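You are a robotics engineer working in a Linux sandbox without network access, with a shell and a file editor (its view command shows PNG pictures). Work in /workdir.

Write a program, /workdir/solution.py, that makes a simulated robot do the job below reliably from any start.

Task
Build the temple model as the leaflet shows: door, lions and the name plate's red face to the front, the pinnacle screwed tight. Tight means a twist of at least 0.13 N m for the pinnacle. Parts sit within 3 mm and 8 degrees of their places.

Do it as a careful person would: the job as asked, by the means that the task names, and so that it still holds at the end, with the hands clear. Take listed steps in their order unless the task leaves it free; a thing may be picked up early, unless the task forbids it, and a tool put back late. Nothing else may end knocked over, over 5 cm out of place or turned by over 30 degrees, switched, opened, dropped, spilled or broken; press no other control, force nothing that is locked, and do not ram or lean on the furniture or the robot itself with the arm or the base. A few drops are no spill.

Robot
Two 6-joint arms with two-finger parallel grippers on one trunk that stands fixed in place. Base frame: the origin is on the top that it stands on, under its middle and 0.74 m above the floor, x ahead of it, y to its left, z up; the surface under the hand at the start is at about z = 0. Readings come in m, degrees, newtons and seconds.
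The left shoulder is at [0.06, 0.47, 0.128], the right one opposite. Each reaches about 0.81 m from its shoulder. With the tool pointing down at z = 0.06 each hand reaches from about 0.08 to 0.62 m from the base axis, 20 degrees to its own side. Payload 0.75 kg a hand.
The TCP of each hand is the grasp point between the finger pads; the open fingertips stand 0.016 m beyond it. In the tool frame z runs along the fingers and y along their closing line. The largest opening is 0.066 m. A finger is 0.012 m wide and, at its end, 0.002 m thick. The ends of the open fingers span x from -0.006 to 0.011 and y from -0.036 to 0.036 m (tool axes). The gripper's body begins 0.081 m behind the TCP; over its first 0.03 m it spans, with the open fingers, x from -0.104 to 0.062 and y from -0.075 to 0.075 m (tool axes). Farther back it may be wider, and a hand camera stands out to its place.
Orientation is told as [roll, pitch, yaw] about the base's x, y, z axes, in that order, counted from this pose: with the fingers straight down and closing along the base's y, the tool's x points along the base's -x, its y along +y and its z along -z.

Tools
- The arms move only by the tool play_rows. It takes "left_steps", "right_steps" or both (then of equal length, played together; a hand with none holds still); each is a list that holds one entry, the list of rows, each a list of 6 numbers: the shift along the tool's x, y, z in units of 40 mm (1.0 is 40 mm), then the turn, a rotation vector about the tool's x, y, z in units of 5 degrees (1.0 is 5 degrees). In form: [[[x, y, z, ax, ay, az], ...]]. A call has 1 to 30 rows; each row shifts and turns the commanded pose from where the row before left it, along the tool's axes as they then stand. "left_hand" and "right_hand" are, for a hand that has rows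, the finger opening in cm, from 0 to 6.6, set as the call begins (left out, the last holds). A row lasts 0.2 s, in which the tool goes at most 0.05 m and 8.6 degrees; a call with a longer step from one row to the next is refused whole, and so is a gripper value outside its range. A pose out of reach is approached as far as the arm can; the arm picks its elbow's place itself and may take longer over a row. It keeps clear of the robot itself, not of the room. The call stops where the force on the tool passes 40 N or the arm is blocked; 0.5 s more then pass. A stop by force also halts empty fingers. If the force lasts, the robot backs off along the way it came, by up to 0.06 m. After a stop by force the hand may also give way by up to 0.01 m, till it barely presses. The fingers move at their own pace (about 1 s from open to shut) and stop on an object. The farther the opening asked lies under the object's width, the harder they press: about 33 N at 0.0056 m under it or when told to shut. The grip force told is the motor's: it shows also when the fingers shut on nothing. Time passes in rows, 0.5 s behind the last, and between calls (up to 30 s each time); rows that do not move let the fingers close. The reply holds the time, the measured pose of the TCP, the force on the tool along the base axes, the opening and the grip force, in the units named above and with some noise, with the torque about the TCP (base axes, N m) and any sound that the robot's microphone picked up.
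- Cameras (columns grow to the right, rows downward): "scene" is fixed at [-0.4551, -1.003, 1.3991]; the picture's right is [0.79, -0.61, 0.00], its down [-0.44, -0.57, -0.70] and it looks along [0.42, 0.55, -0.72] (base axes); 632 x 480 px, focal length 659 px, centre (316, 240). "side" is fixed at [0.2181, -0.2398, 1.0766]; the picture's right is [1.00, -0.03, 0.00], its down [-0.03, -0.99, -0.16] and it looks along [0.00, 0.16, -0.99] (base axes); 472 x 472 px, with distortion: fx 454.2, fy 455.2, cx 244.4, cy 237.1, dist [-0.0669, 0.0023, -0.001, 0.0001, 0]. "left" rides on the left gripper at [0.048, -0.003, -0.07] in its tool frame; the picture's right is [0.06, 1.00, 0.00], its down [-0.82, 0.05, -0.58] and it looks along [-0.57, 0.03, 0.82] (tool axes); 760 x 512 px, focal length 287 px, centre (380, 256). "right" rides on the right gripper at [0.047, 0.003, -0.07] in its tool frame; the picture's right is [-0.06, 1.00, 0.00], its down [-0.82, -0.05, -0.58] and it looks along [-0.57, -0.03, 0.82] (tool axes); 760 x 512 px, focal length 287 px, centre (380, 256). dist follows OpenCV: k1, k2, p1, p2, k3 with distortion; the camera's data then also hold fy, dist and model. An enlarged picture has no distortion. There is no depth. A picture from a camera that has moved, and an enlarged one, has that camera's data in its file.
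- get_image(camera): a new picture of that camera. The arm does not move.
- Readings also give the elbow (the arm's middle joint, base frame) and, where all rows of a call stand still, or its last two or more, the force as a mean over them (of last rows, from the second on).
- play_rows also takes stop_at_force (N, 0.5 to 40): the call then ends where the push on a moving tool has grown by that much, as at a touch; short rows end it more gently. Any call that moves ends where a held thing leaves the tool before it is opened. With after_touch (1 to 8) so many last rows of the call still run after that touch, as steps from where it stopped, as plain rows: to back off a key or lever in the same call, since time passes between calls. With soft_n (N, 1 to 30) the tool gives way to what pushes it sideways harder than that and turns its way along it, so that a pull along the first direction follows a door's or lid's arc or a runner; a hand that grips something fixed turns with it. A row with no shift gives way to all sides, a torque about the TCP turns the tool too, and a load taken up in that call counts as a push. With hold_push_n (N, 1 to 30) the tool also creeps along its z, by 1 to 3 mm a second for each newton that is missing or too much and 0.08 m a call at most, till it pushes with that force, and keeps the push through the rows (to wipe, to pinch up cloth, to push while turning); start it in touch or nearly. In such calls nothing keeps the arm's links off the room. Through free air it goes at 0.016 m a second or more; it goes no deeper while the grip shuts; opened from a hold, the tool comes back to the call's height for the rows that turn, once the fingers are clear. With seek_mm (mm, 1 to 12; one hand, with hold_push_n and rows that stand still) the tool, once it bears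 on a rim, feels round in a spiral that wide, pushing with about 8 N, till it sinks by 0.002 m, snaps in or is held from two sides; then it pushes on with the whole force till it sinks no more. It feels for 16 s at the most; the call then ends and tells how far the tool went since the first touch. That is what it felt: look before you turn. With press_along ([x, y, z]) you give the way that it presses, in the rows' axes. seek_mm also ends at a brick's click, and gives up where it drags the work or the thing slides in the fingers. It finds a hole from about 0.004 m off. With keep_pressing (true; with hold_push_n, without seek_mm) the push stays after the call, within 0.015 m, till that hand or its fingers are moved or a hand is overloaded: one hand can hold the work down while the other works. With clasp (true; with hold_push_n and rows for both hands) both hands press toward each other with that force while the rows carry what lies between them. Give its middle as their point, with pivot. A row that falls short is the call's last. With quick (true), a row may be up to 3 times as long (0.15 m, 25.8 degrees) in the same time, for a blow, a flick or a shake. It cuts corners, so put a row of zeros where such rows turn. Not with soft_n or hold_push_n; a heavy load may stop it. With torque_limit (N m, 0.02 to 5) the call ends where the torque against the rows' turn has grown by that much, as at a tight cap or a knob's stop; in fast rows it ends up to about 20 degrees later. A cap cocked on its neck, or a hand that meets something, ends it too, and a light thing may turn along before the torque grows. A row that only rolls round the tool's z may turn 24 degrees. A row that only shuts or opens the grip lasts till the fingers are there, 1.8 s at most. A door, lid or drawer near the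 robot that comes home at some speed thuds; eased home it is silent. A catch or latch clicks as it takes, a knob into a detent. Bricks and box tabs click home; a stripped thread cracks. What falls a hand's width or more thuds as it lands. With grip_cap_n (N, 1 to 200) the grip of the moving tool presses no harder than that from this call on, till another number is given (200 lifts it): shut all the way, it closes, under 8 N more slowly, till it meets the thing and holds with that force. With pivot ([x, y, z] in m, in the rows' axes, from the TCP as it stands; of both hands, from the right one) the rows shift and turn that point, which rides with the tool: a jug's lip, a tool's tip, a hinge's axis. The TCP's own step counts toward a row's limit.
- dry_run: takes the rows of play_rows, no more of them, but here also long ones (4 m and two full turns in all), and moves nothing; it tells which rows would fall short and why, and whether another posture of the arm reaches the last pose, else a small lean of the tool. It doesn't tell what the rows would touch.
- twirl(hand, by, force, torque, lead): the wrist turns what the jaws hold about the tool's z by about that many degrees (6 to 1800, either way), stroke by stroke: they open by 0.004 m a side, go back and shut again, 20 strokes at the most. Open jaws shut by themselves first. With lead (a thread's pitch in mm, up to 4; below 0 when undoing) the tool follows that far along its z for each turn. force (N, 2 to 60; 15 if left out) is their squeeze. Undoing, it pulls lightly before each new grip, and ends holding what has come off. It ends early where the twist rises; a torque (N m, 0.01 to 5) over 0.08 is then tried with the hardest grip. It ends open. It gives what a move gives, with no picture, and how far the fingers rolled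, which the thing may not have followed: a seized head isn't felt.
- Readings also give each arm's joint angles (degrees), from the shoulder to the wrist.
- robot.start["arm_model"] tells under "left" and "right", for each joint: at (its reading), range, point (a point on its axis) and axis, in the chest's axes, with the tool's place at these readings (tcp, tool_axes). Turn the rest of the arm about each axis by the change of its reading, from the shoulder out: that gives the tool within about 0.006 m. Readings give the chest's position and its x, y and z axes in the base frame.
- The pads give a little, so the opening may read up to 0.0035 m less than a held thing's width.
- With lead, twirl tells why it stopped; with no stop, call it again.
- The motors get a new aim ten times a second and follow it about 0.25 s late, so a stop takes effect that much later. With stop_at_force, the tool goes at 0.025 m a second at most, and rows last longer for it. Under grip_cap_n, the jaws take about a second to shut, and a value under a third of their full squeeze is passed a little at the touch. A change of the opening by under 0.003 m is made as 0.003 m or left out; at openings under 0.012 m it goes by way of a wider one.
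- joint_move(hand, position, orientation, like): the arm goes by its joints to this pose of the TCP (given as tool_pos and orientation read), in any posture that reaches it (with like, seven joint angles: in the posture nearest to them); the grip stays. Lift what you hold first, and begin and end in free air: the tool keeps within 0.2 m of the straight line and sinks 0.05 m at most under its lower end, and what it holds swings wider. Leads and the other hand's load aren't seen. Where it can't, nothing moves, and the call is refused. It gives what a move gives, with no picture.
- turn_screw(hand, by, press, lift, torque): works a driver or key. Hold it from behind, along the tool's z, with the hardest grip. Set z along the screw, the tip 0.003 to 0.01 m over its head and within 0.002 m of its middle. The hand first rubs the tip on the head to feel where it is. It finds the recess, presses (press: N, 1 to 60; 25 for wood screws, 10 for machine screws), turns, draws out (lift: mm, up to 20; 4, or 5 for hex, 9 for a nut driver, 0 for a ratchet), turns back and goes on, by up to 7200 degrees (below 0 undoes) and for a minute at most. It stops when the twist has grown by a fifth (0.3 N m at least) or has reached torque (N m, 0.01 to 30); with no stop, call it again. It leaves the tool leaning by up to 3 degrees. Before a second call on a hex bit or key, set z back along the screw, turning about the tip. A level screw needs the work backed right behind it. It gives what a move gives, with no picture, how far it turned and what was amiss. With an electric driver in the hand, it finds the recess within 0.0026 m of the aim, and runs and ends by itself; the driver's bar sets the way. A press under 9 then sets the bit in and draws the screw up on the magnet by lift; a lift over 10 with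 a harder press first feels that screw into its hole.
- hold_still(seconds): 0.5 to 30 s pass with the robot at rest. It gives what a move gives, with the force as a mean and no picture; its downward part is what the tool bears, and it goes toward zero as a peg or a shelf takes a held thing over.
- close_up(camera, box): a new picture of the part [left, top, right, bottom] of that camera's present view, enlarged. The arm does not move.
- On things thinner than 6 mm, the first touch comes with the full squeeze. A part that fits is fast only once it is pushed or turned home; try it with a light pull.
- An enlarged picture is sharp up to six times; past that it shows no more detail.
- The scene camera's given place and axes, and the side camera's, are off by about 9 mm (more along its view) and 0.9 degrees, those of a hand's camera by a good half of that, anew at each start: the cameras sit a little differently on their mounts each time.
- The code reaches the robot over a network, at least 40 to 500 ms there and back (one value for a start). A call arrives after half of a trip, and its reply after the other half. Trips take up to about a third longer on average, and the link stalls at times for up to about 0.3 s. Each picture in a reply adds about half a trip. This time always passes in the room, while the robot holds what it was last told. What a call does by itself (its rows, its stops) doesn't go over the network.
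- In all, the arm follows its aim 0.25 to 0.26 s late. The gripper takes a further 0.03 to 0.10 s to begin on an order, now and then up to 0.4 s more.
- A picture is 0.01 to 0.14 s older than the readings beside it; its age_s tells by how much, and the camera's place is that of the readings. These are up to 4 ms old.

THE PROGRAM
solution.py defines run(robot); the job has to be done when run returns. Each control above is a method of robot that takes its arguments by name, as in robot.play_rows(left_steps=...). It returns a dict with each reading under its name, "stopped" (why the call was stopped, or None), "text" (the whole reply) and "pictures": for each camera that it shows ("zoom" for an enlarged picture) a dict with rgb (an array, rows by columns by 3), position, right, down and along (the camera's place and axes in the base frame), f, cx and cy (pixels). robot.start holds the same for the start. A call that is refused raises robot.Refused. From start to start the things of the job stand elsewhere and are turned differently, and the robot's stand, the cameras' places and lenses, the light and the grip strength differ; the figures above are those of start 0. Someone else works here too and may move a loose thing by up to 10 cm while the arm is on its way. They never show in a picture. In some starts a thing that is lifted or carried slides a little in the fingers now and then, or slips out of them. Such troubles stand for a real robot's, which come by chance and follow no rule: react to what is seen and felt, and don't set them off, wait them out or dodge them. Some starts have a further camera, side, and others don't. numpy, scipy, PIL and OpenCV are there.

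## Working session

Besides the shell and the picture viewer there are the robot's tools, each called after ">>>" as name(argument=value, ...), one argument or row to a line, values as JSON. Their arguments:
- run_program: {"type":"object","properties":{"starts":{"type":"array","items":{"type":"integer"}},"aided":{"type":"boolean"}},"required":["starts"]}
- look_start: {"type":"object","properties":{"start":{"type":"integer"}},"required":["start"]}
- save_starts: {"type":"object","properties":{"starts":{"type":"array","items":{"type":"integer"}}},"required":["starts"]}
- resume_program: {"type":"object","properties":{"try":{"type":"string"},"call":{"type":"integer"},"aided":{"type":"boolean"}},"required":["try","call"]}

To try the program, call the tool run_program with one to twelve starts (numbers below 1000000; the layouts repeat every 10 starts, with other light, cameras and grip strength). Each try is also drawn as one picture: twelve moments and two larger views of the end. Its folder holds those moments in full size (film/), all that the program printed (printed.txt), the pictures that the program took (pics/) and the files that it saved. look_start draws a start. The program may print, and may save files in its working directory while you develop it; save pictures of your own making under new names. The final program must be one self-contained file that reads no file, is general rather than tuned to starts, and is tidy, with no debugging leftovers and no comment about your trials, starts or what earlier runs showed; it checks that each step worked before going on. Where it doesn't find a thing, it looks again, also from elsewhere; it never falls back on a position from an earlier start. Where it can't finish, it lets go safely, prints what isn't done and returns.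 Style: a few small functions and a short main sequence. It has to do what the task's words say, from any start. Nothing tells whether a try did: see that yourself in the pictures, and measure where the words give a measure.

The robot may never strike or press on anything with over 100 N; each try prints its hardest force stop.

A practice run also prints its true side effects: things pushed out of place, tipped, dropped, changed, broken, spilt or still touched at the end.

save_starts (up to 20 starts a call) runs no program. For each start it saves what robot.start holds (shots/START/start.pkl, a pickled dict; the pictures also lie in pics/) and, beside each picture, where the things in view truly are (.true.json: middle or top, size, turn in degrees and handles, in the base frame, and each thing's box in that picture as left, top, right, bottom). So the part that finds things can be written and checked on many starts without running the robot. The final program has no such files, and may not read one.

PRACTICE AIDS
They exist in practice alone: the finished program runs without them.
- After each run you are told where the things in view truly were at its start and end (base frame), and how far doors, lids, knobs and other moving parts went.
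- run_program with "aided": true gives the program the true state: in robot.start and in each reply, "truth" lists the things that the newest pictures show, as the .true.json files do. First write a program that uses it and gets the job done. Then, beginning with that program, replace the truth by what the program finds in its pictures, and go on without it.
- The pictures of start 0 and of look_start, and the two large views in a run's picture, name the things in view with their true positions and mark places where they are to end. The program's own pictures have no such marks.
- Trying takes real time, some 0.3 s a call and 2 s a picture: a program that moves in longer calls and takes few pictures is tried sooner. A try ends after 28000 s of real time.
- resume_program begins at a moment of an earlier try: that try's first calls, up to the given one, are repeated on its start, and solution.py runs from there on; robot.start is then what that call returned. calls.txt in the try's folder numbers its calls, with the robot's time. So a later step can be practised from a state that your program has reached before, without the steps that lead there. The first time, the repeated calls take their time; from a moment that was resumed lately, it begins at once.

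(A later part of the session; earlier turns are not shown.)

```bash
cd /workdir/dev; cat src/h_search.py src/h_stray.py src/i_work.py; cat src/j_survey.py
```

```text
# ---------------------------------------------------------------- searching pictures for a shape

BINS = 8
HUES = {GOLD: [(-0.25, -0.1), (-0.12, -0.33), (0.03, -0.5), (0.17, -0.38), (0.2, -0.65), (0.3, -0.8), (0.2, -0.9), (0.3, -1.1),
               (0.45, -0.72), (0.48, -0.9)],
        RED: [(0.33, 0.12), (0.45, 0.02), (0.55, -0.15), (0.7, -0.12), (0.8, -0.25), (0.65, -0.3), (0.9, -0.1), (1.05, -0.1),
              (1.17, 0), (1.0, 0.1), (1.17, 0.2)],
        PALE: [(-0.17, 0.24), (-0.28, 0.38)],
        DARK: [(-0.06, 0.27), (0.07, 0.18), (0.2, 0.05)], WOOD: [(0.03, -0.13), (0.15, -0.25)],
        COPPER: [(0.2, -0.1), (0.37, -0.18), (0.53, -0.3), (0.6, -0.5), (0.6, -0.7)]}


def chroma(rgb):
    """Red and blue against green, which neither shade nor exposure changes much."""
    logs = np.log(np.asarray(rgb, np.float32) + 8)
    return logs[..., ::2] - logs[..., 1:2]


@functools.lru_cache(None)
def colour_table():
    """How like each colour, and last how like the table top, a chroma is; chromas count from the table top's."""
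    hues = np.moveaxis(np.mgrid[-60:61, -60:61], 0, -1) / 50
    bare = np.exp(-(hues ** 2).sum(-1) / 0.08 ** 2)
    near = [np.exp(-((hues[:, :, None] - HUES[colour]) ** 2).sum(-1).min(-1) / 0.15 ** 2) for colour in sorted(HUES)]
    return np.array([*(np.array(near) * (1 - bare)), bare], np.float32)


def edge_maps(rgb, slack):
    """For each direction of the normal, how much more an edge within so many pixels runs that way than any other."""
    smooth = cv2.GaussianBlur(np.asarray(rgb, np.float32), (0, 0), 0.8)
    slope = cv2.Sobel(smooth, -1, 1, 0, ksize=1) + 1j * cv2.Sobel(smooth, -1, 0, 1, ksize=1)
    double = (slope ** 2).sum(2) / (smooth.mean(2) + 60) ** 2
    clear, angle = np.abs(double) / (np.abs(double) + 0.11 ** 2), np.angle(double)
    maps = [clear * np.exp(2.5 * (np.cos(angle - 2 * np.pi * k / BINS) - 1)) for k in range(BINS)]
    maps = np.array([cv2.GaussianBlur(cv2.dilate(m, np.ones((3, 3))), (0, 0), slack / 2) for m in maps])
    return maps - 0.7 * maps.mean(0)


class Window:
    """The part of a view round some points, as maps of edges and colours; known things are blanked out."""

    def __init__(self, view, points, slack, known):
        pixels, scale = view.project(points), min(view.scale(points.mean(0)), view.f / 60)
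        self.view, self.low = view, np.clip(pixels.min(0), 0, view.size - 40).astype(int)
        high = np.clip(pixels.max(0), self.low + 40, view.size).astype(int)
        self.zoom, self.slack = np.clip(2.5 / (slack * scale), 0.1, 1), np.clip(slack * scale, 1.7, 2.5)
        self.rgb = cv2.resize(view.rgb[self.low[1]:high[1], self.low[0]:high[0]], None, fx=self.zoom, fy=self.zoom,
                              interpolation=cv2.INTER_AREA)
        free = np.ones(self.rgb.shape[:2], np.float32)
        for body in [*view.blind, *known]:
            for solid in body.shape.solids:
                corners = apply(body.T, solid.points)
                if view.local(corners)[:, 2].max() > 10:
                    cv2.fillConvexPoly(free, cv2.convexHull(np.clip(self.pixels(corners), -2e4, 2e4).astype(np.int32)), 0)
        self.free = cv2.erode(free, np.ones((3, 3)), borderValue=0)
        hue = np.clip((chroma(cv2.GaussianBlur(self.rgb, (0, 0), 0.8)) - view.arm.table) * 50 + 60.5, 0, 120).astype(int)
        self.colours = colour_table()[:, hue[..., 0], hue[..., 1]]

    def edges(self):
        return edge_maps(self.rgb, self.slack)

    def pixels(self, points):
        return (self.view.project(points) - self.low + 0.5) * self.zoom - 0.5

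    def read(self, maps, layers, points, shifts):
        """For each shift of the points, the mean of what their layers hold, and the share of them that show."""
        pixels = np.clip(self.pixels(points + shifts[:, None]) + 0.5, 0, np.array(self.free.shape[::-1]) - 1).astype(int)
        u, v = pixels[..., 0], pixels[..., 1]
        free = self.free[v, u]
        return np.array([(maps[layers, v, u] * free).sum(1), free.sum(1)]) / max(1, len(points))

    def scores(self, shape, T, shifts):
        """Edge and colour evidence for the shape at each shift from a pose."""
        eye = apply(inv(T), self.view.T[:3, 3])
        points, along = visible_edges(shape, eye, shape.reach / 10)
        points, faces = apply(T, points), visible_faces(shape, eye, 70)
        du, dv = (self.pixels(points + along @ T[:3, :3].T * 0.1) - self.pixels(points)).T
        return [self.read(self.edges, np.round(np.arctan2(du, -dv) / np.pi * BINS).astype(int) % BINS, points, shifts),
                self.read(self.colours, faces[:, 7].astype(int), apply(T, faces[:, :3]), shifts)]


def visible_faces(shape, eye, count):
    rows = shape.faces
    area = np.maximum(0, (unit(eye - rows[:, :3]) * rows[:, 3:6]).sum(1)) * rows[:, 6]
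    rows = rows[spread(len(rows)) * area.sum() < area * count]
    return rows[~shape.hides(eye, rows[:, :3])]


def grid(radius, step, axes=2):
    """Shifts that fill a disc, or a ball."""
    steps = np.arange(-int(radius / step), int(radius / step) + 1) * step
    shifts = np.array(list(itertools.product(steps, steps, steps if axes == 3 else [0])), float)
    return shifts[norm(shifts, axis=1) <= radius]


def turns_of(T, degrees):
    return [nudged(T, np.r_[0, 0, 0, UP * turn * DEG]) for turn in degrees]


def search(views, shape, poses, shifts, slack, known=()):
    """The best score of the shape in any of the poses and shifted by any of the shifts, and the pose that has it."""
    points = np.vstack([apply(T, shape.points) for T in poses])
    span = box(*zip(points.min(0) + shifts.min(0) - 4, points.max(0) + shifts.max(0) + 4)).points
    windows = [Window(view, span, slack, known) for view in views]
    sums = np.array([np.sum([window.scores(shape, T, shifts) for window in windows], axis=0) for T in poses])
    score = (sums[:, :, 0] / (sums[:, :, 1] + 0.3) * [[2], [0.5]]).sum(1)
    best, shift = np.unravel_index(score.argmax(), score.shape)
    return score.max(), pose(shifts[shift]) @ poses[best]


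def clearest(views, points, known, count):
    """The few views that show most of these points, and largest."""
    shown = [view.sees(points, [*view.blind, *known]).mean() * view.scale(points.mean(0)) ** 0.5 for view in views]
    return [views[k] for k in np.argsort(shown)[::-1][:count] if shown[k] > 0]


def likely_places(views, kind, cells, known):
    """The cells at which the views show something with the part's colours and with bare table round it, best first."""
    faces = visible_faces(kind.shape, np.array([-300, -400, 1000]), 24)
    spin = Rotation.from_rotvec(np.outer(spread(len(faces)), 2 * np.pi * UP))
    points, halo = spin.apply(faces[:, :3]), spin.apply((norm(kind.shape.size[:2]) / 2 + 6, 0, 0))[:13]
    sums = np.zeros((3, 2, len(cells)))
    for view in views:
        seen = view.sees(cells, [])
        if seen.any():
            window = Window(view, np.vstack([cells[seen], cells[seen] + 60 * UP]), 4, known)
            sums[..., seen] += [window.read(window.colours, layers, where, cells[seen])
                                for layers, where in ((faces[:, 7].astype(int), points), (-1, points), (-1, halo))]
    own, bare, around = sums[:, 0] / (sums[:, 1] + 0.3)
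    score = (own + 0.2) * np.maximum(0, around - bare) * around
    for body in known:
        score[body.shape.depth(apply(inv(body.T), cells + UP)) > -5] = 0
    while score.max() > 0.01:
        place = cells[score.argmax()]
        score[norm(cells - place, axis=1) < max(22, 0.5 * kind.shape.reach)] = 0
        yield place


# ---------------------------------------------------------------- searching for a part that may lie anyhow

BEARINGS = Rotation.from_euler('yz', np.c_[np.arccos(np.linspace(-0.995, 0.995, 200)), 2 * np.pi * spread(200)]).apply(UP)
EDGE_COUNT, FACE_COUNT = 48, 24


@functools.lru_cache(None)
def aspects(shape):
    """What shows from each bearing: points a little along the edges, points on them, points on faces; and the faces' colours."""
    points, colours = [], []
    for eye in shape.middle + 250 * BEARINGS:
        edges = np.hstack(visible_edges(shape, eye, shape.reach / 16))
        edges, faces = (rows[np.linspace(0, len(rows) - 1, n).astype(int)]
                        for rows, n in ((edges, EDGE_COUNT), (visible_faces(shape, eye, 70), FACE_COUNT)))
        points.append(np.vstack([edges[:, :3] + edges[:, 3:], edges[:, :3], faces[:, :3]]))
        colours.append(faces[:, 7])
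    return np.array(points, np.float32), np.array(colours, int)


class Backdrop(Window):
    """A window in which the known things hide what is behind them, and in which their own edges and colours count for little."""

    def __init__(self, view, points, slack, known):
        super().__init__(view, points, slack, ())
        v, u = np.indices(self.free.shape).reshape(2, -1)
        rays = np.c_[((np.c_[u, v] + 0.5) / self.zoom - 0.5 + self.low - view.centre) / view.f, np.ones(len(u))]
        depth, colour, drawn = np.full(len(u), 1e4), np.full(len(u), -1), np.zeros_like(self.free)
        for body in known:
            back = inv(body.T) @ view.T
            ways = unit(rays) @ back[:3, :3].T
            for solid in body.shape.solids:
                entry = solid.entry(back[:3, 3], ways)
                colour[entry < depth], depth = DARK if solid.colour is None else solid.colour, np.minimum(depth, entry)
            pixels = self.pixels(outline(view, body, known, 1 / self.zoom)[0]) + 0.5
            drawn[tuple(np.clip(pixels.astype(int)[:, ::-1], 0, np.array(drawn.shape) - 1).T)] = 1
        self.depth = (depth / norm(rays, axis=1) + 2 * slack).reshape(drawn.shape) * self.free
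        self.maps = np.vstack([self.edges * (1 - 0.7 * cv2.dilate(drawn, np.ones((3, 3)))),
                               self.colours - 0.5 * self.colours[colour, v, u].reshape(drawn.shape)])
        del self.edges, self.colours

    def rate(self, shape, poses):
        """For each pose, the edge and colour evidence and the shares of the points that show."""
        sums, (points, colours) = np.zeros((2, 2, len(poses))), aspects(shape)
        middles = poses[:, :3, :3] @ shape.middle + poses[:, :3, 3]
        inside = np.flatnonzero(self.view.sees(middles, []))
        for some in np.array_split(inside, len(inside) // 2000 + 1):
            k = (np.einsum('nij,ni->nj', poses[some, :3, :3], self.view.T[:3, 3] - middles[some]) @ BEARINGS.T).argmax(1)
            T = (inv(self.view.T) @ poses[some]).astype(np.float32)
            x, y, z = (T[:, :3, :3] @ points[k].transpose(0, 2, 1) + T[:, :3, 3:]).transpose(1, 0, 2)
            u, v = (a / np.maximum(z, 1) * np.float32(self.view.f * self.zoom) + np.float32(b)
                    for a, b in zip((x, y), (self.view.centre - self.low + 0.5) * self.zoom))
            du, dv = (a[:, :EDGE_COUNT] - a[:, EDGE_COUNT:-FACE_COUNT] for a in (u, v))
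            layers = np.c_[np.round(np.arctan2(du, -dv) / np.pi * BINS).astype(int) % BINS, BINS + colours[k]]
            v, u = (np.clip(a[:, EDGE_COUNT:], 0, size - 1).astype(int) for a, size in zip((v, u), self.depth.shape))
            shown = z[:, EDGE_COUNT:] < self.depth[v, u]
            sums[..., some] = [[a[:, part].mean(1) for a in (self.maps[layers, v, u] * shown, shown)]
                               for part in (slice(EDGE_COUNT), slice(EDGE_COUNT, None))]
        return sums


def stirred(poses, shape, shifts, turns):
    """The poses, each shifted and turned about the shape's middle at random."""
    moves = np.tile(np.eye(4), (len(poses), 1, 1))
    moves[:, :3, :3] = Rotation.from_rotvec(RANDOM.normal(size=(len(poses), 3)) * turns).as_matrix()
    poses = poses @ pose(shape.middle) @ moves @ pose(-shape.middle)
    poses[:, :3, 3] += RANDOM.normal(size=(len(poses), 3)) * shifts
    return poses


def strewn(kind, cells, count):
    """Poses in which the part may have come to lie on these cells: half in one of its rests, half anyhow."""
    rests = np.array(kind.rests)[RANDOM.integers(len(kind.rests), size=count // 2), :3, :3]
    spins = Rotation.from_rotvec(np.outer(RANDOM.uniform(0, 2 * np.pi, len(rests)), UP)).as_matrix()
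    poses = np.tile(np.eye(4), (2 * len(rests), 1, 1))
    poses[:, :3, :3] = np.vstack([spins @ rests, Rotation.from_quat(RANDOM.normal(size=(len(rests), 4))).as_matrix()])
    lowest = kind.hull.points[(poses[:, 2, :3].astype(np.float32) @ kind.hull.points.T.astype(np.float32)).argmin(1)]
    foot, middle = np.einsum('nij,nj->ni', poses[:, :3, :3], lowest), poses[:, :3, :3] @ kind.shape.middle
    foot[:len(rests), :2] = middle[:len(rests), :2]
    poses[:, :3, 3] = cells[RANDOM.integers(len(cells), size=len(poses))] - foot
    return poses


def sunk(kind, poses, known):
    """Whether, in each pose, the part would reach into the table or into a thing that stands higher than the pockets."""
    tips = np.unique(kind.hull.points[(BEARINGS[::8] @ kind.hull.points.T).argmax(1)], axis=0)
    tips = tips + 4 * unit(kind.shape.middle - tips)
    points = (tips @ poses[:, :3, :3].transpose(0, 2, 1) + poses[:, None, :3, 3]).reshape(-1, 3) + 2.5 * UP
    inside = points[:, 2] < 0
    for body in known:
        near = np.flatnonzero((points[:, 2] > PLATE_TOP) & (norm(points - body.middle, axis=1) < body.shape.reach))
        inside[near] |= body.shape.depth(apply(inv(body.T), points[near])) > 0
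    return inside.reshape(len(poses), -1).any(1)


def hunt(views, kind, poses, known):
    """The best score and pose that some of these poses lead to; the field is halved and refined round by round."""
    shape = kind.shape
    flips = [pose(shape.middle, R) @ pose(-shape.middle) for R in Rotation.create_group('D4').as_matrix()]
    coarse = np.clip(shape.reach / 8, 2.5, 6)
    for level, slack in enumerate((coarse, coarse / 2, coarse / 3.3)):
        middles = poses[:, :3, :3] @ shape.middle + poses[:, :3, 3]
        span = box(*zip(middles.min(0) - shape.reach - 2 * slack, middles.max(0) + shape.reach + 2 * slack)).points
        windows = [Backdrop(view, span, slack, known) for view in clearest(views, middles[::len(poses) // 300 + 1], known, 10)]

        def rate(trials):
            sums = sum((window.rate(shape, trials) for window in windows), np.zeros((2, 2, len(trials))))
            edges, colours = sums[:, 0] / (sums[:, 1] + 0.3)
            return 2 * edges + 0.5 * colours + 2 * np.minimum(0, colours - 0.2)

        score = rate(poses)
        for count in 1024 >> 3 * level + np.arange(3):
            seeds = poses[score.argsort()[::-1][:count]]
            trials = np.repeat(seeds, 8192 // count // (level + 1), axis=0)
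            step = slack * RANDOM.uniform(0.2, 1.2, (len(trials), 1))
            trials = trials @ np.array(flips)[RANDOM.integers(8, size=len(trials)) * (RANDOM.random(len(trials)) < 0.25)]
            trials = np.concatenate([seeds[:, None], stirred(trials, shape, step, 1.3 * step / shape.reach).reshape(len(seeds), -1, 4, 4)], 1)
            scores = (rate(trials.reshape(-1, 4, 4)) - 0.3 * sunk(kind, trials.reshape(-1, 4, 4), known)).reshape(len(seeds), -1)
< truncated lines 259-312 >
...ce = scene.around(body), doubt(2, 2, lever=body.T[:3, 3] - body.middle)
    seen = Body(body.shape, body.T, body.kind)
    if refit([view], seen, screens, covariance, 0) > 0.66:
        return seen
    slack = np.clip(body.shape.reach / 25, 1.2, 2.5)
    poses = turns_of(body.T, range(-turn, turn + 1, 3) if body.kind.turns or not body.upright else [0])
    before = [other for other in screens if norm(view.local(other.middle)) < norm(view.local(body.middle)) and other.placed]
    score, seen.T = search([view], body.shape, poses, grid(radius, slack), slack, before)
    match = refit([view], seen, screens, covariance, 6)
    return seen if match > 0.45 and score + match > 1.1 else None


def learn(scene, view, body, seen):
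    scene.sightings.append(Sighting(view, seen, scene.around(body), body))
    scene.adjust()
    view.refresh()


def sight(scene, arm, body, radius, turn=0):
    """Takes a picture of a thing and learns from it, if it is there. If the base has moved, so has all that is on it."""
    view = arm.snap(body.points, min(radius + 4, 16))
    seen = measure(scene, view, body, radius, turn)
    if seen is None:
        return False
    shift = flat(*seen.middle[:2], 0, yaw_of(seen.T @ inv(body.T))) @ pose(-body.middle * (1, 1, 0))
    if norm(apply(shift, body.points) - body.points, axis=1).max() > (1.5 if body is scene.base else 2.5):
        for thing in [body] + [thing for thing in scene.things if thing.placed and body is scene.base]:
            scene.move(thing, shift @ thing.T, inv(thing.prior) + doubt((3, 3, 0), (0, 0, 2)))
    learn(scene, view, body, seen)
    return True


# ---------------------------------------------------------------- surveying the table

FLOOR = np.mgrid[30:700:5, -650:651:5, 0:1].reshape(3, -1).T.astype(float)
BAND = ([0, 0, 380, 256], [380, 0, 760, 256])
LOOSE = [LARGE_ROOF, MIDDLE_ROOF, SMALL_ROOF, GROUND, MIDDLE, TOP, STAIR, STUPA, STUPA, BLOCK, PLATE, LION, LION, PINNACLE, RING]


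def covered(arm, q, points):
    """Which points show well in the part of the picture that the fingers leave free."""
    T = arm.camera(q)
    local = apply(inv(T), points)
    across, down = (local[:, :2] / np.maximum(local[:, 2:], 1)).T
    steep = (T[2, 3] - points[:, 2]) / norm(local, axis=1) > 0.62
    return steep & (np.abs(across) < 1.15) & (down > -0.8) & (down < -0.3) & (norm(local, axis=1) * local[:, 2] < 450 ** 2)


def survey_postures(scene, arm, cells):
    """A short round of postures from which each cell is seen twice."""
    cells = cells[RANDOM.permutation(len(cells))[:400]] + 20 * UP
    q = np.vstack([viewpoints(arm, cell, 280, 50, 60)[0] for cell in cells[:150]])
    cloud = scene.obstacles()
    q = np.array([p for p in RANDOM.permutation(q)[:500] if arm.tool(p)[0, 3] > 120 and clearance(arm, p, OPEN, cloud, enough=50) >= 50])
    cover, need, chosen = np.array([covered(arm, p, cells) for p in q]), np.ones(len(cells)), []
    while len(q) and len(chosen) < 8 and (cover @ need).max() > 0.02 * len(cells):
        best = (cover @ need).argmax()
        need = np.where(cover[best], (need == 1) * 0.4, need)
        cover[norm(q - q[best], axis=1) < 0.3] = False
        chosen.append(q[best])
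    while chosen:
        yield chosen.pop(norm(np.array(chosen) - arm.q, axis=1).argmin())


def look_over(scene, cells):
    """Pictures of these cells of the table, each arm taking those on its side."""
    views = []
    for arm in sorted(scene.arms, key=lambda arm: abs(arm.tool()[1, 3])):
        own = cells[cells[:, 1] * np.sign(arm.chain.shoulder[1]) > -90]
        if len(own) > 0.3 * len(cells):
            for q in survey_postures(scene, arm, own):
                go(scene, arm, q)
                views += [arm.picture(half) for half in BAND]
    return views


def table_chroma(views):
    samples = [view.rgb[tuple(view.project(FLOOR[::31][view.sees(FLOOR[::31], view.blind)]).astype(int).T[::-1])] for view in views]
    hues = chroma(np.vstack(samples))
    return np.median(hues[norm(hues - np.median(hues, axis=0), axis=1) < 0.1], axis=0)


def pin_down(views, kind, rests, centre, known):
    """The best score and pose of a part that rests near a place in one of these ways."""
    slack, radius = max(2, kind.shape.reach / 16), max(16, 0.35 * kind.shape.reach)
    views = clearest(views, centre + kind.shape.points * 0.6, known, 5)
    if not views:
        return 0, None
    step = 1.6 * slack / norm(kind.shape.size[:2] / 2) / DEG
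    poses = [flat(*centre, yaw * DEG) @ rest for rest in rests for yaw in np.arange(0, kind.period(rest), step)]
    poses = [T for T in poses if kind is not LEAFLET or T[:3, 0] @ centre > 0]
    score, T = search(views, kind.shape, poses, grid(radius, slack), slack, known)
    for finer in (0.5,) if slack < 7 else (1, 0.5, 0.25):
        ways = (0, 90, 180, 270) if kind.grips and kind.turns == 1 and T[2, 2] > 0.99 else (0,)
        poses = turns_of(T, np.add.outer(ways, np.linspace(-2, 2, 5) * step * finer).ravel())
        score, T = search(views, kind.shape, poses, grid(4, 0.8) * slack * finer, slack * finer, known)
    return score, T


def find(scene, views, kind):
    """The best score and pose of a part among the likely places."""
    blocks = [body for body in scene.things if body.kind is BLOCK and kind is PLATE]
    trials = [([pose(5 * UP)], block.T[:3, 3], scene.around(block)) for block in blocks]
    places = list(itertools.islice(likely_places(views, kind, FLOOR, scene.things), 6))
    ways = [kind.rests[:1]] + [kind.rests[1:]] * bool(kind.grips and kind.rests[1:])
    trials += [(rests, place, scene.things) for rests in ways for place in places]
    best = 0, None
    for trial in trials:
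        best = max(best, pin_down(views, kind, *trial), key=lambda found: found[0])
        if best[0] > (1.2 if kind is LEAFLET else 0.88 if kind is PLATE else 0.97):
            break
    return best


def ledges(scene, near, radius):
    """The places round a point on which a part may lie: the table and the upward faces of things."""
    cells = [FLOOR]
    for body in scene.things:
        rows = body.shape.faces
        cells.append(apply(body.T, rows[(rows[:, 3:6] @ body.T[2, :3] > 0.7) & (spread(len(rows)) < rows[:, 6] / 25), :3]))
    cells = np.vstack(cells)
    cells = cells[norm(cells[:, :2] - near[:2], axis=1).argsort()[:int(radius ** 2 / 7)]]
    return cells[np.max([body.shape.depth(apply(inv(body.T), cells + UP)) for body in scene.things], axis=0) < 0]


def inspect(scene, kind, T, earlier=()):
    """Looks closely and from two sides at where a part may be; if it is there, it is added to the scene."""
    guess, views = scene.add(kind, T), list(earlier)

    def liking(_, eyes):
        ways = unit(eyes - guess.middle)
        breadth = np.abs(ways @ T[:3, :3]) @ (kind.shape.size.min() / kind.shape.size)
        return sum(12 * np.maximum(0.5, ways @ unit(view.T[:3, 3] - guess.middle)) for view in views) - 15 * np.minimum(breadth, 0.7)

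    try:
        for arm in np.repeat(by_nearness(scene, guess.middle), 2):
            if len(views) < len(earlier) + 2 and face(scene, arm, guess, 105 + kind.shape.reach, liking):
                views.append(arm.snap(guess.points, 28))
    finally:
        scene.things.remove(guess)
    poses = [stirred(np.tile(T, (15000, 1, 1)), kind.shape, 4, 0.25), strewn(kind, ledges(scene, guess.middle, 30), 30000)]
    score, guess.T = hunt(views, kind, np.vstack(poses), scene.things)
    if kind in (PLATE, RING) and guess.T[2, 2] < -0.5:
        guess.T = guess.T @ swung(kind.shape.middle, np.pi)
    covariance = doubt(2, 3, lever=guess.T[:3, 3] - guess.middle)
    if score > 0.6 and score + refit(views, guess, scene.things, covariance, 10, 0.8) > 1.3:
        return scene.add(kind, guess.T, views=views)
    return None


def look_for(scene, kind, near):
    """Adds a part to the scene, looking first round a place and then ever wider."""
    decoys = []
    for radius in (130, 260, 2000):
        cells = FLOOR[norm(FLOOR[:, :2] - near[:2], axis=1).argsort()[:radius ** 2 // 8]]
        views = look_over(scene, cells)
        places = [(place, 40) for place in itertools.islice(likely_places(views, kind, cells, scene.things), radius // 200 + 3)]
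        for place, reach in [(near, 130)] + places + [(near, 70)]:
            score, T = hunt(views, kind, strewn(kind, ledges(scene, place, reach), 750 * reach), scene.things + decoys)
            if score > 0.72:
                body = inspect(scene, kind, T)
                if body:
                    return body
                decoys.append(Body(kind.shape, T))
    raise Trouble('the %s is nowhere to be seen' % kind.name)


def find_lost(scene):
    found = []
    while scene.lost:
        found.append(look_for(scene, *scene.lost[0]))
        del scene.lost[0]
    return found


def find_again(scene, body, *views):
    """Inspects a part that isn't as it was thought to be; what isn't there any more is noted as lost."""
    scene.things.remove(body)
    scene.lost.append((body.kind, body.middle))
    found = inspect(scene, body.kind, body.T, views)
    if found is None:
        raise Trouble('the %s is not where it was' % body.kind.name)
    scene.lost.pop()
    return found


def front_evidence(scene, body, turns):
    """For each turn of the part, how much its front looks like the front rather than like another side; 0 if it wasn't seen."""
    points, colour, _ = FRONTS[body.kind]
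    sums = np.zeros((len(turns), 2))
    for view in body.views:
        seen = Body(body.shape, body.T)
        if not view.sees(body.middle[None], view.blind)[0] or fit([view], seen, scene.around(body), doubt(2, 1)) < 0.35:
            continue
        window = Window(view, seen.points, 0.5, ())
        for k, T in enumerate(seen.T @ turns):
            where, slant = apply(T, points), unit(view.T[:3, 3] - seen.middle) @ -T[:3, 0]
            if slant > 0.4 and view.sees(where, scene.around(body)).all():
                sums[k] += slant * window.read(window.colours, colour, where, np.zeros((1, 3)))[:, 0]
    return (sums[:, 0] - 0.33 * sums[:, 1]) / (sums[:, 1] + 0.1)


def find_front(scene, body):
    """Turns the body in the scene so that its front is the marked side; looks at more sides till that is plain."""
    turns = np.array([turn for turn in FRONTS[body.kind][2] if turn[2, 2] > 0 or body.lies_flat])
    for attempt in range(6):
        evidence = front_evidence(scene, body, turns)
        best, second = (-evidence).argsort()[:2]
        if evidence[best] - evidence[second] > 0.17:
            return scene.move(body, body.T @ turns[best], inv(body.prior))
        outward = -(body.T @ turns[[best, second]])[:, :3, 0]
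        arm = [arm for arm in by_nearness(scene, body.middle) if not arm.load][-(attempt % 3 == 2)]
        if face(scene, arm, body, 150, lambda q, eyes: -15 * np.minimum(0.65, (unit(eyes - body.middle) @ outward.T).max(1)),
                -15 if body.lies_flat else 35):
            body.views.append(arm.snap(body.points, 20))
    raise Trouble("the front of the %s can't be made out" % body.kind.name)


# ---------------------------------------------------------------- calibrating the arms on the base

def see_fingers(scene, arm):
    """Finds the camera's place on the hand from where the fingertips show."""
    tips = Body(fingertips(arm.width), arm.tool())
    view = arm.snap(apply(tips.T, tips.shape.edges[:, :3]), 14)
    view.blind = []
    tips.T = search([view], tips.shape, [arm.tool(view.q)], grid(22, 1.5, 3), 1.5)[1]
    if fit([view], tips, [], doubt(3, 0.4, lever=tips.T[:3, 3] - view.T[:3, 3]), 2) < 0.66:
        return False
    scene.sightings.append(Sighting(view, tips, [], None))
    scene.adjust()
    return True


def see_base(scene, arm, spread):
    """Finds the base in a picture whose camera may be off by so many degrees, and learns from it."""
    base = scene.base
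    view = arm.snap(base.points, 25)
    known = any(sighting.landmark for sighting in scene.sightings)
    poses = turns_of(base.T, range(-6, 7, 3) if known else range(0, 360, 6))
    T = search([view], base.shape, poses, grid(14 * spread, 5), 5)[1]
    poses = [nudged(T, np.r_[0, 0, 0, turn]) for turn in RANDOM.normal(size=(10 * spread, 3)) * spread / 2 * DEG]
    seen = Body(base.shape, search([view], base.shape, [T] + poses, grid(12, 3, 3), 3)[1])
    if refit([view], seen, [], doubt(5, 2), 12, 0.68) < 0.6:
        return False
    if not known:
        base.T = base.expected = flat(*seen.T[:2, 3], 0, yaw_of(seen.T))
    scene.sightings.append(Sighting(view, seen, [], base))
    scene.adjust(3)
    return True


def calibrate(scene, arm):
    """Looks at the fingertips, and at the base from several very different postures."""
    postures, fingers_seen, count = [arm.q], False, 0
    for _ in range(14):
        face(scene, arm, scene.base, 210,
             lambda q, eyes: -5 * np.minimum(1.2, norm((q[:, None] - postures)[..., 3:] * (1.5, 1.5, 1), axis=2).min(1)))
        postures.append(arm.q)
        fingers_seen = fingers_seen or see_fingers(scene, arm)
        count += see_base(scene, arm, 5 if count < 2 else 2)
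        if count >= 5 and fingers_seen:
            return
    raise Trouble("the %s arm's camera can't make out the base" % arm.hand)


def learn_from(scene, views, body):
    """Improves the calibration by all views that show a thing."""
    for view in views:
        view.refresh()
        seen = view.sees(body.middle[None], view.blind)[0] and measure(scene, view, body, 6, 0)
        if seen:
            learn(scene, view, body, seen)
    for view in views:
        view.refresh()


def survey(scene):
    """Finds the base, calibrates both arms on it, and finds the leaflet and all parts."""
    views = look_over(scene, FLOOR)
    for arm in scene.arms:
        arm.table = table_chroma([view for view in views if view.arm is arm])
    for _ in range(3):
        place = next(likely_places(views, BASE, FLOOR[::3], []), None)
        if place is not None:
            break
        views += look_over(scene, FLOOR)
    else:
        raise Trouble('the base is nowhere to be seen')
    scene.base = scene.add(BASE, pose(place), doubt((30, 30, 0.05), (0.02, 0.02, 10)))
    for arm in sorted(scene.arms, key=lambda arm: abs(arm.tool()[1, 3])):
        calibrate(scene, arm)
    learn_from(scene, views, scene.base)
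    for kind in [LEAFLET] + LOOSE:
        score, T = find(scene, views, kind)
        if score < 0.8 and not kind.grips:
            views += look_over(scene, FLOOR)
            score, T = find(scene, views, kind)
        if score >= 0.8:
            learn_from(scene, views * (kind in TOWER[:6]), scene.add(kind, T, views=views))
        elif kind is LEAFLET:
            raise Trouble('the leaflet is nowhere to be seen')
        elif kind.grips:
            scene.lost.append((kind, (scene.base.T if T is None else T)[:3, 3]))
    scene.unseen = []
    find_lost(scene)
```

```bash
cd /workdir/dev; cat src/f_scene.py src/g_plan.py
```

```text
# ---------------------------------------------------------------- what stands where

ON_TABLE = doubt((4, 4, 0.05), (0.05, 0.05, 10))
ANYHOW = doubt((4, 4, 1), (4, 4, 10))
WALL = 740
UNSEEN = Shape([box((30, 700), 700, (0, 100)), Solid(LEAFLET.shape.points * (1, 1.7, 1) + (600, 0, 0))])


def spheres(a, b, radius):
    points = np.linspace(a, b, int(norm(np.subtract(b, a)) / radius * 2) + 2)
    return np.c_[points, np.full(len(points), radius)]


def dots(T, shape, radius=0):
    return np.c_[apply(T, shape.cloud), np.full(len(shape.cloud), radius)]


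def arm_spheres(arm, q):
    points, T = arm.chain.frames(q)[0], arm.tool(q)
    return np.vstack([spheres(points[1], points[2], 60), spheres(points[2], points[4], 60),
                      dots(T, GRIPPER_BODY, 8), dots(T, fingers(round(arm.width)))])


def from_segment(cloud, a, b):
    along = np.clip((cloud[:, :3] - a) @ (b - a) / norm(b - a) ** 2, 0, 1)
    return norm(cloud[:, :3] - a - np.outer(along, b - a), axis=1) - cloud[:, 3]


class Sighting:
    """A body's pose as one picture has it, in the camera's frame, and how well."""

    def __init__(self, view, body, screens, landmark):
        H, g, _ = edge_terms(view, body, screens, 0.55)
        covariance = inv(H + inv(doubt(10, 10)))
        T, ray = nudged(body.T, covariance @ g), body.middle - view.T[:3, 3]
        blur = 0.12 / min(body.shape.reach, 60)
        covariance += doubt(0.15, 0.06 + blur / DEG, lever=T[:3, 3] - body.middle)
        covariance[:3, :3] += np.outer(ray, ray) * blur ** 2
        self.weight = np.linalg.cholesky(inv(covariance)).T
        self.arm, self.q, self.T, self.landmark = view.arm, view.q, inv(view.T) @ T, landmark

    def terms(self):
        """The weighted miss, and how it changes with the landmark's twist and with the arm's calibration."""
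        frame = self.arm.camera(self.q) if self.landmark else self.arm.eye
        seen = frame @ self.T
        if self.landmark:
            return self.weight @ gap(seen, self.landmark.T), self.weight, -self.weight @ self.arm.sensitivity(self.q, seen[:3, 3])
        R = self.arm.tool(self.q)[:3, :3]
        weight, J = self.weight @ carried(R, (0, 0, 0)), np.zeros((6, 24))
        J[:, 12:18] = carried(np.eye(3), -frame[:3, 3])
        return weight @ gap(seen, np.eye(4)), None, -weight @ J


class Scene:
    """The things on the table, and the sightings from which they and the arms' calibrations are reckoned."""

    def __init__(self, arms):
        self.arms, self.things, self.sightings, self.lost, self.base = arms, [], [], [], None
        self.unseen = [Body(UNSEEN, flat(0, y)) for y in (-350, 350)]

    def add(self, kind, T, covariance=None, views=()):
        if covariance is None and T[2, 2] > 0.995 and abs(T[2, 3]) < 3:
            T = flat(*T[:2, 3], 0, yaw_of(T))
        T = T if T[2, 2] > 0.9 else kind.like_rest(T)
        body = Body(kind.shape, T, kind)
        body.views = list(views)
        self.move(body, T, covariance if covariance is not None else ON_TABLE if T[2, 2] > 0.999999 else ANYHOW)
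        self.things.append(body)
        return body

    def move(self, body, T, covariance):
        """A thing that has been moved begins anew as a landmark; its sightings so far stay with a copy."""
        former = copy.copy(body)
        for sighting in self.sightings:
            if sighting.landmark is body:
                sighting.landmark = former
        body.T, body.expected, body.prior = T, T, inv(covariance)

    def around(self, body):
        return [other for other in self.things if other is not body]

    def adjust(self, rounds=2):
        """Least squares over the calibrations and the landmarks, with little weight on stray sightings."""
        marks = list(dict.fromkeys(s.landmark for s in self.sightings if s.landmark))
        span = {arm: np.arange(24) + 24 * k for k, arm in enumerate(self.arms)}
        span.update({mark: np.arange(6) + 48 + 6 * k for k, mark in enumerate(marks)})
        for _ in range(rounds):
            H = block_diag(*[np.diag(Arm.SPREAD ** -2)] * 2, *[mark.prior for mark in marks])
            g = H @ np.concatenate([-arm.errors for arm in self.arms] + [gap(mark.expected, mark.T) for mark in marks])
            for sighting in self.sightings:
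                miss, by_mark, by_arm = sighting.terms()
                at, J = span[sighting.arm], by_arm
                if sighting.landmark:
                    at, J = np.r_[at, span[sighting.landmark]], np.c_[J, by_mark]
                sighting.miss = norm(miss)
                trust = 1 / np.sqrt(1 + miss @ miss / 16)
                H[np.ix_(at, at)] += trust * J.T @ J
                g[at] += trust * J.T @ miss
            step = np.linalg.solve(H, g)
            for arm in self.arms:
                arm.errors = arm.errors + step[span[arm]]
            for mark in marks:
                mark.T = nudged(mark.T, step[span[mark]])

    def other(self, arm):
        return self.arms[arm is self.arms[0]]

    def obstacles(self, without=(), arms=()):
        """Spheres (x, y, z, radius) on the robot's stands, on the things, and on these arms."""
        fixed = [spheres((0, 0, 20), (0, 0, 40), 52), spheres((0, 0, 60), (-150, 0, 560), 40)]
        for foot in (arm.chain.shoulder * (1, 1, 0) for arm in self.arms):
            fixed += [spheres(foot, foot + 130 * UP, 72), spheres(foot, foot - (130, 0, 0), 75)]
            fixed += [spheres(foot + 70 * way, foot + 99 * way, 12) for way in (rot(UP * k * DEG)[0] for k in range(0, 360, 10))]
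        things = [dots(body.T, body.shape) for body in self.things + self.unseen if body not in without]
        return np.vstack(fixed + things + [arm_spheres(arm, arm.q) for arm in arms])


def clearance(arm, q, width, cloud, load=None, enough=40, floor=True):
    """How far the arm stays from the table, the wall and the obstacles. Only the fingers and the load may come close."""
    points, _, T = arm.chain.frames(arm.true_angles(q))
    T = arm.stand @ T
    high = cloud[cloud[:, 2] + cloud[:, 3] > min(points[2, 2], points[4, 2]) - 55 - enough]
    least = min(enough, from_segment(high, points[2], points[4]).min(initial=np.inf) - 55)
    local = (cloud[:, :3] - T[:3, 3]) @ T[:3, :3]
    solids = [(s, 0) for s in fingers(round(width)).solids] + [(s, 6) for s in GRIPPER_BODY.solids] + [(load, 0)] * bool(load)
    close = norm(local - (0, 0, -80), axis=1) - cloud[:, 3] < 200 + enough
    local, radii = local[close], cloud[close, 3]
    for solid, berth in solids:
        corners = apply(T, solid.points)
        near = norm(local - solid.middle, axis=1) - radii < solid.reach + enough
        gaps = -solid.depth(local[near]) - radii[near]
        least = min(least, min(corners[:, 2].min() if floor else np.inf, WALL - corners[:, 0].max(), gaps.min(initial=np.inf)) - berth)
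    return least


# ---------------------------------------------------------------- planning

SIGHT = rot([0, -12 * DEG, 0])
Move = collections.namedtuple('Move', 'arm rock grasp width goal direct')
LEANS = np.array([5, 10, 17, 25, 35, 44, 52, 60, 70, 90, 107])


def grasps_of(kind):
    """Tool poses in the part's frame, and the part's width at each. The pinnacle's axis is kept on the tool's."""
    rows = []
    for point, angles, width in kind.grips:
        for angle, lean in itertools.product(angles, np.r_[0, LEANS, -LEANS] * DEG):
            R = rot(UP * angle * DEG) @ DOWN @ rot([0, lean, 0])
            pads = PADS * (kind is not PINNACLE or abs(lean) > 20 * DEG, 1, 1)
            rows.append((pose(point + UP * 2.5 * abs(np.sin(2 * lean)) - R @ pads, R), width))
    return rows


def backed(T, distance):
    return T @ pose((0, 0, -distance))


def standoff(kind):
    """How far the hand backs off from a grasp to be clear of the part."""
    return kind.shape.size[2] - kind.grips[0][0][2] + 28


def held_solid(kind, T):
    return Solid(apply(T, kind.hull.points))


class Moves:
    """The cost of holding a part at each of some poses, for each arm and grasp; the room is consulted on demand."""

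    def __init__(self, scene, body, grasps, poses, rise=25):
        self.scene, self.body, self.poses, self.rise = scene, body, np.array(poses), rise
        self.grasps, self.widths = map(np.array, zip(*grasps))
        lean = np.arccos(np.clip(-self.poses[:, 2, :3] @ self.grasps[:, :3, 2].T, -1, 1)) / DEG
        p, g = np.nonzero(lean < 62)
        self.cost = np.full((2, *lean.shape), np.inf)
        self.cost[:, p, g] = [self.strain(arm, self.poses[p] @ self.grasps[g]) for arm in scene.arms]
        self.cost += (lean / 30) ** 2 + norm(self.grasps[:, :3] @ np.r_[PADS, 1] - body.kind.grips[0][0], axis=1) / 40
        self.known = np.isinf(self.cost)
        self.cloud = scene.obstacles([body])

    def stations(self, arm, tools):
        return [arm.solve(T) for T in (tools, lifted(tools, self.rise), backed(tools, standoff(self.body.kind)))]

    def strain(self, arm, tools):
        at, above, near = self.stations(arm, tools)
        leap = np.maximum(np.abs(above - at), np.abs(near - at)).max(-1) > 40 * DEG
        return np.where(leap, np.inf, arm.chain.strain(at) + (arm.chain.strain(above) + arm.chain.strain(near)) / 4)

    def confirm(self, a, p, g):
        """Adds the cost of coming near other things; True if that was known before."""
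        if self.known[a, p, g]:
            return True
        arm, cloud, width, kind = self.scene.arms[a], self.cloud, self.widths[g], self.body.kind
        at, above, near = self.stations(arm, self.poses[p] @ self.grasps[g])
        tight = clearance(arm, at, width + 10, np.vstack([cloud, dots(self.poses[p], kind.shape)]))
        around = min(clearance(arm, q, width + 12, cloud[cloud[:, 2] > self.poses[p][2, 3] + 8], floor=False) for q in (at, above, near))
        self.cost[a, p, g] += np.inf if min(tight, around) < 0.5 else max(0, 8 - around) / 4
        self.known[a, p, g] = True
        return False

    def best(self):
        """The arm, pose and grasp of least cost, or None."""
        while np.isfinite(self.cost.min()):
            index = np.unravel_index(self.cost.argmin(), self.cost.shape)
            if self.confirm(*index):
                return index
        return None


def free_spots(scene, body, around, radius):
    """Places on the table with room for the part and for the fingers."""
    grid = np.mgrid[-radius:radius + 1:30, -radius:radius + 1:30].reshape(2, -1).T + around[:2]
    grid = grid[(grid[:, 0] > 70) & (grid[:, 0] < 600) & (np.abs(grid[:, 1]) < 520)]
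    cloud = scene.obstacles([body])[::3]
    cloud = cloud[cloud[:, 2] - cloud[:, 3] < 120]
    room = np.array([(norm(cloud[:, :2] - spot, axis=1) - cloud[:, 3]).min() for spot in grid])
    return grid[room > min(norm(body.shape.size[:2]) / 2 + 22, room.max() - 10)]


def table_poses(scene, body, rests):
    """Poses in which the part may be left on the table for a while."""
    spots = free_spots(scene, body, np.array([280, np.clip(body.T[1, 3], -300, 100)]), 245)
    spots = spots[norm(spots - (body.T[:2, 3] + scene.base.T[:2, 3]) / 2, axis=1).argsort()][:120:min(4, len(spots) // 30 + 1)]
    return [flat(*spot, 0, turn * DEG) @ T for spot in spots for T in rests for turn in range(0, body.kind.period(T), 30)]


def spare_grasps(scene, body):
    """A few grasps for which there is room: from any side, and on flat faces also with the very fingertips."""
    rows, clear = [], []
    for point, angles, width in body.kind.spare:
        for angle, lean, shallow in itertools.product(angles, range(0, 360, 15), {0, (width / 2 - 2) * (angles is not ROUND)}):
            R = rot(UP * angle * DEG) @ DOWN @ rot([0, lean * DEG, 0])
            rows.append((backed(pose(point - R @ PADS, R), shallow), width))
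    here = Moves(scene, body, rows, [body.T])
    for _, _, g in itertools.islice(iter(here.best, None), 16):
        clear.append(rows[g])
        here.cost[..., norm(here.grasps[:, :3, :3] - rows[g][0][:3, :3], axis=(1, 2)) < 0.1] = np.inf
    return clear


def plan_move(scene, body, goals, seated, spare):
    """The next move: to a goal, or to a stopover from which a goal is in reach. The fingers may rock the plate as they shut."""
    angles = np.array([0, 7, -7, 14, -14] if body.kind is PLATE else [0])
    rocks, grasps = [swung(21 * UP, angle * DEG) for angle in angles], grasps_of(body.kind) + spare
    here = Moves(scene, body, grasps, body.T @ rocks)
    via = Moves(scene, body, grasps, table_poses(scene, body, body.kind.rests[:1 if seated else 5]))
    there = Moves(scene, body, grasps, goals, body.kind.goes_in + 22 if seated else 25)
    here.cost += np.abs(angles)[:, None] / 5
    there.cost[..., len(grasps) - len(spare):] += np.inf if seated else 1
    while True:
        last = there.cost.min(1)
        onward = via.cost + last[:, None]
        detour = via.cost + onward.min((0, 2))[:, None] + 4
        total = here.cost.min(1) + np.minimum(last, detour.min(1))
        a, g = b, h = np.unravel_index(total.argmin(), total.shape)
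        if np.isinf(total[a, g]):
            return None
        legs = [(here, a, here.cost[a, :, g].argmin(), g)]
        if detour[a, :, g].min() < last[a, g]:
            spot = detour[a, :, g].argmin()
            b, h = np.unravel_index(onward[:, spot].argmin(), total.shape)
            legs += [(via, a, spot, g), (via, b, spot, h)]
        legs.append((there, b, there.cost[b, :, h].argmin(), h))
        if all(moves.confirm(*index) for moves, *index in legs):
            moves, _, goal, _ = legs[1]
            return Move(scene.arms[a], rocks[legs[0][2]], *grasps[g], moves.poses[goal], seated and moves is there)


def plan_pinch(scene, body):
    """A move that takes the plate, which lies flat, by its long edges and near one end; best with the arm farther from the base."""
    grasps = []
    for side, end, angle, lean in itertools.product((1, -1), (26, -26), (0, 180), np.arange(-32, 33, 8) * DEG):
        R = np.array([[0, 0, side], [side, 0, 0], [0, 1, 0]]) @ rot(UP * angle * DEG) @ DOWN @ rot([0, lean, 0])
        grasps.append((pose((side * (0.7 + 7 * abs(np.sin(lean))), end, 15) - R @ (PADS + 5 * UP), R), 30))
    here = Moves(scene, body, grasps, [body.T])
    here.cost[int(scene.base.T[1, 3] < 0)] += 4
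    best = here.best()
    return best and Move(scene.arms[best[0]], np.eye(4), *grasps[best[2]], None, False)


def plan_hand_over(scene, giver, seat):
    """A pose in the air at which each hand leans toward its own side, and the move that takes the plate from there."""
    a, taker, held, plate = scene.arms.index(giver), scene.other(giver), inv(giver.load.T), Body(PLATE.shape, seat, PLATE)
    poses = [flat(x, y, z, turn * DEG) @ swung(0 * UP, tilt * DEG) for x, y, z, turn, tilt
             in itertools.product((200, 270, 340), (-110, 0, 110), (150, 200), range(0, 360, 30), (45, -45))]
    poses = [T for T in poses if (T @ held)[1, 2] * np.sign(giver.chain.shoulder[1]) < -0.4]
    grasps = [(T, width) for T, width in grasps_of(PLATE) if -np.sign(held[1, 3]) * T[1, 3] > 15]
    there, offered = Moves(scene, plate, grasps, [seat], 30), Moves(scene, plate, [(held, 30)], poses)
    taken = Moves(scene, plate, grasps, poses)
    while True:
        total = offered.cost[a] + taken.cost[1 - a] + there.cost[1 - a]
        p, g = np.unravel_index(total.argmin(), total.shape)
        if np.isinf(total[p, g]):
            raise Trouble("the name plate can't be handed over")
        if there.confirm(1 - a, 0, g) and offered.confirm(a, p, 0) and taken.confirm(1 - a, p, g):
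            if clearance(taker, taker.solve(poses[p] @ grasps[g][0]), 17, arm_spheres(giver, giver.solve(poses[p] @ held))) > 6:
                return poses[p], Move(taker, np.eye(4), *grasps[g], seat, True)
            taken.cost[:, p, g] = np.inf


def hoisted(arm, q, height, pull, ahead):
    """The posture with the tool at least this high and this far ahead, drawn toward the shoulder as far as that takes."""
    T = arm.tool(q)
    inward = unit((arm.chain.shoulder - T[:3, 3]) * (1, 1, 0))
    T = pose(np.maximum(0, (ahead - T[0, 3], 0, height - T[2, 3]))) @ T
    options = arm.solve(np.array([pose(inward * d) @ T for d in range(pull, pull + 200, 15)]))
    easy = (arm.chain.strain(options) < 2.5) & (np.abs(options - q).max(1) < 90 * DEG)
    return options[easy.argmax()] if easy.any() else q - (0, (height - arm.tool(q)[2, 3] > 0) * 12 * DEG, 0, 0, 0, 0)


def plan_route(scene, arm, goal):
    """Postures that lead to the goal over and around all things, or None."""
    cloud, load = scene.obstacles(arms=[scene.other(arm)]), arm.load and held_solid(arm.load.kind, arm.load.T)
    ends = [(arm.tool(q)[:3, 3], clearance(arm, q, arm.width, cloud, load)) for q in (arm.q, goal)]

    def is_free(q, berth):
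        at = arm.tool(q)[:3, 3]
        need = min(berth, *[room - 3 + 0.15 * norm(at - end) for end, room in ends])
        return clearance(arm, q, arm.width, cloud, load, need) >= need

    hangs = 16 if load is None else max(16, load.points[:, 2].max())
    detours = sorted(itertools.product(range(60, 341, 40), (0, 70, 140), (0, 130)), key=sum)
    for berth, (height, pull, ahead) in itertools.product((25, 8), detours):
        path = [arm.q, *[hoisted(arm, q, height + hangs, pull, ahead) for q in (arm.q, goal)], goal]
        trial = [q for a, b in zip(path, path[1:]) for q in np.linspace(a, b, int(norm((b - a) * (5, 5, 4, 2, 2, 1)) * 5) + 2)[1:]]
        if all(is_free(trial[k], berth) for k in spread(len(trial)).argsort()[::-1]):
            return path[1:]
    return None


def viewpoints(arm, target, distance, lowest=35, count=600):
    """Postures in which the camera has the target before it, clear of the fingers, and where the camera then is."""
    angles = RANDOM.uniform((-180, 90 + lowest, -180), (180, 178, 180), (count, 3))
    R = Rotation.from_euler('ZYZ', angles, degrees=True).as_matrix()
    eyes = target - R[:, :, 2] * RANDOM.uniform(distance, 1.4 * distance, (count, 1))
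    T = np.tile(np.eye(4), (count, 1, 1))
    T[:, :3, :3] = R @ SIGHT.T
    T[:, :3, 3] = eyes - T[:, :3, :3] @ arm.eye[:3, 3]
    q = arm.solve(T)
    usable = (arm.chain.strain(q) < 3) & (T[:, 2, 2] < -0.3)
    return q[usable], eyes[usable]
```

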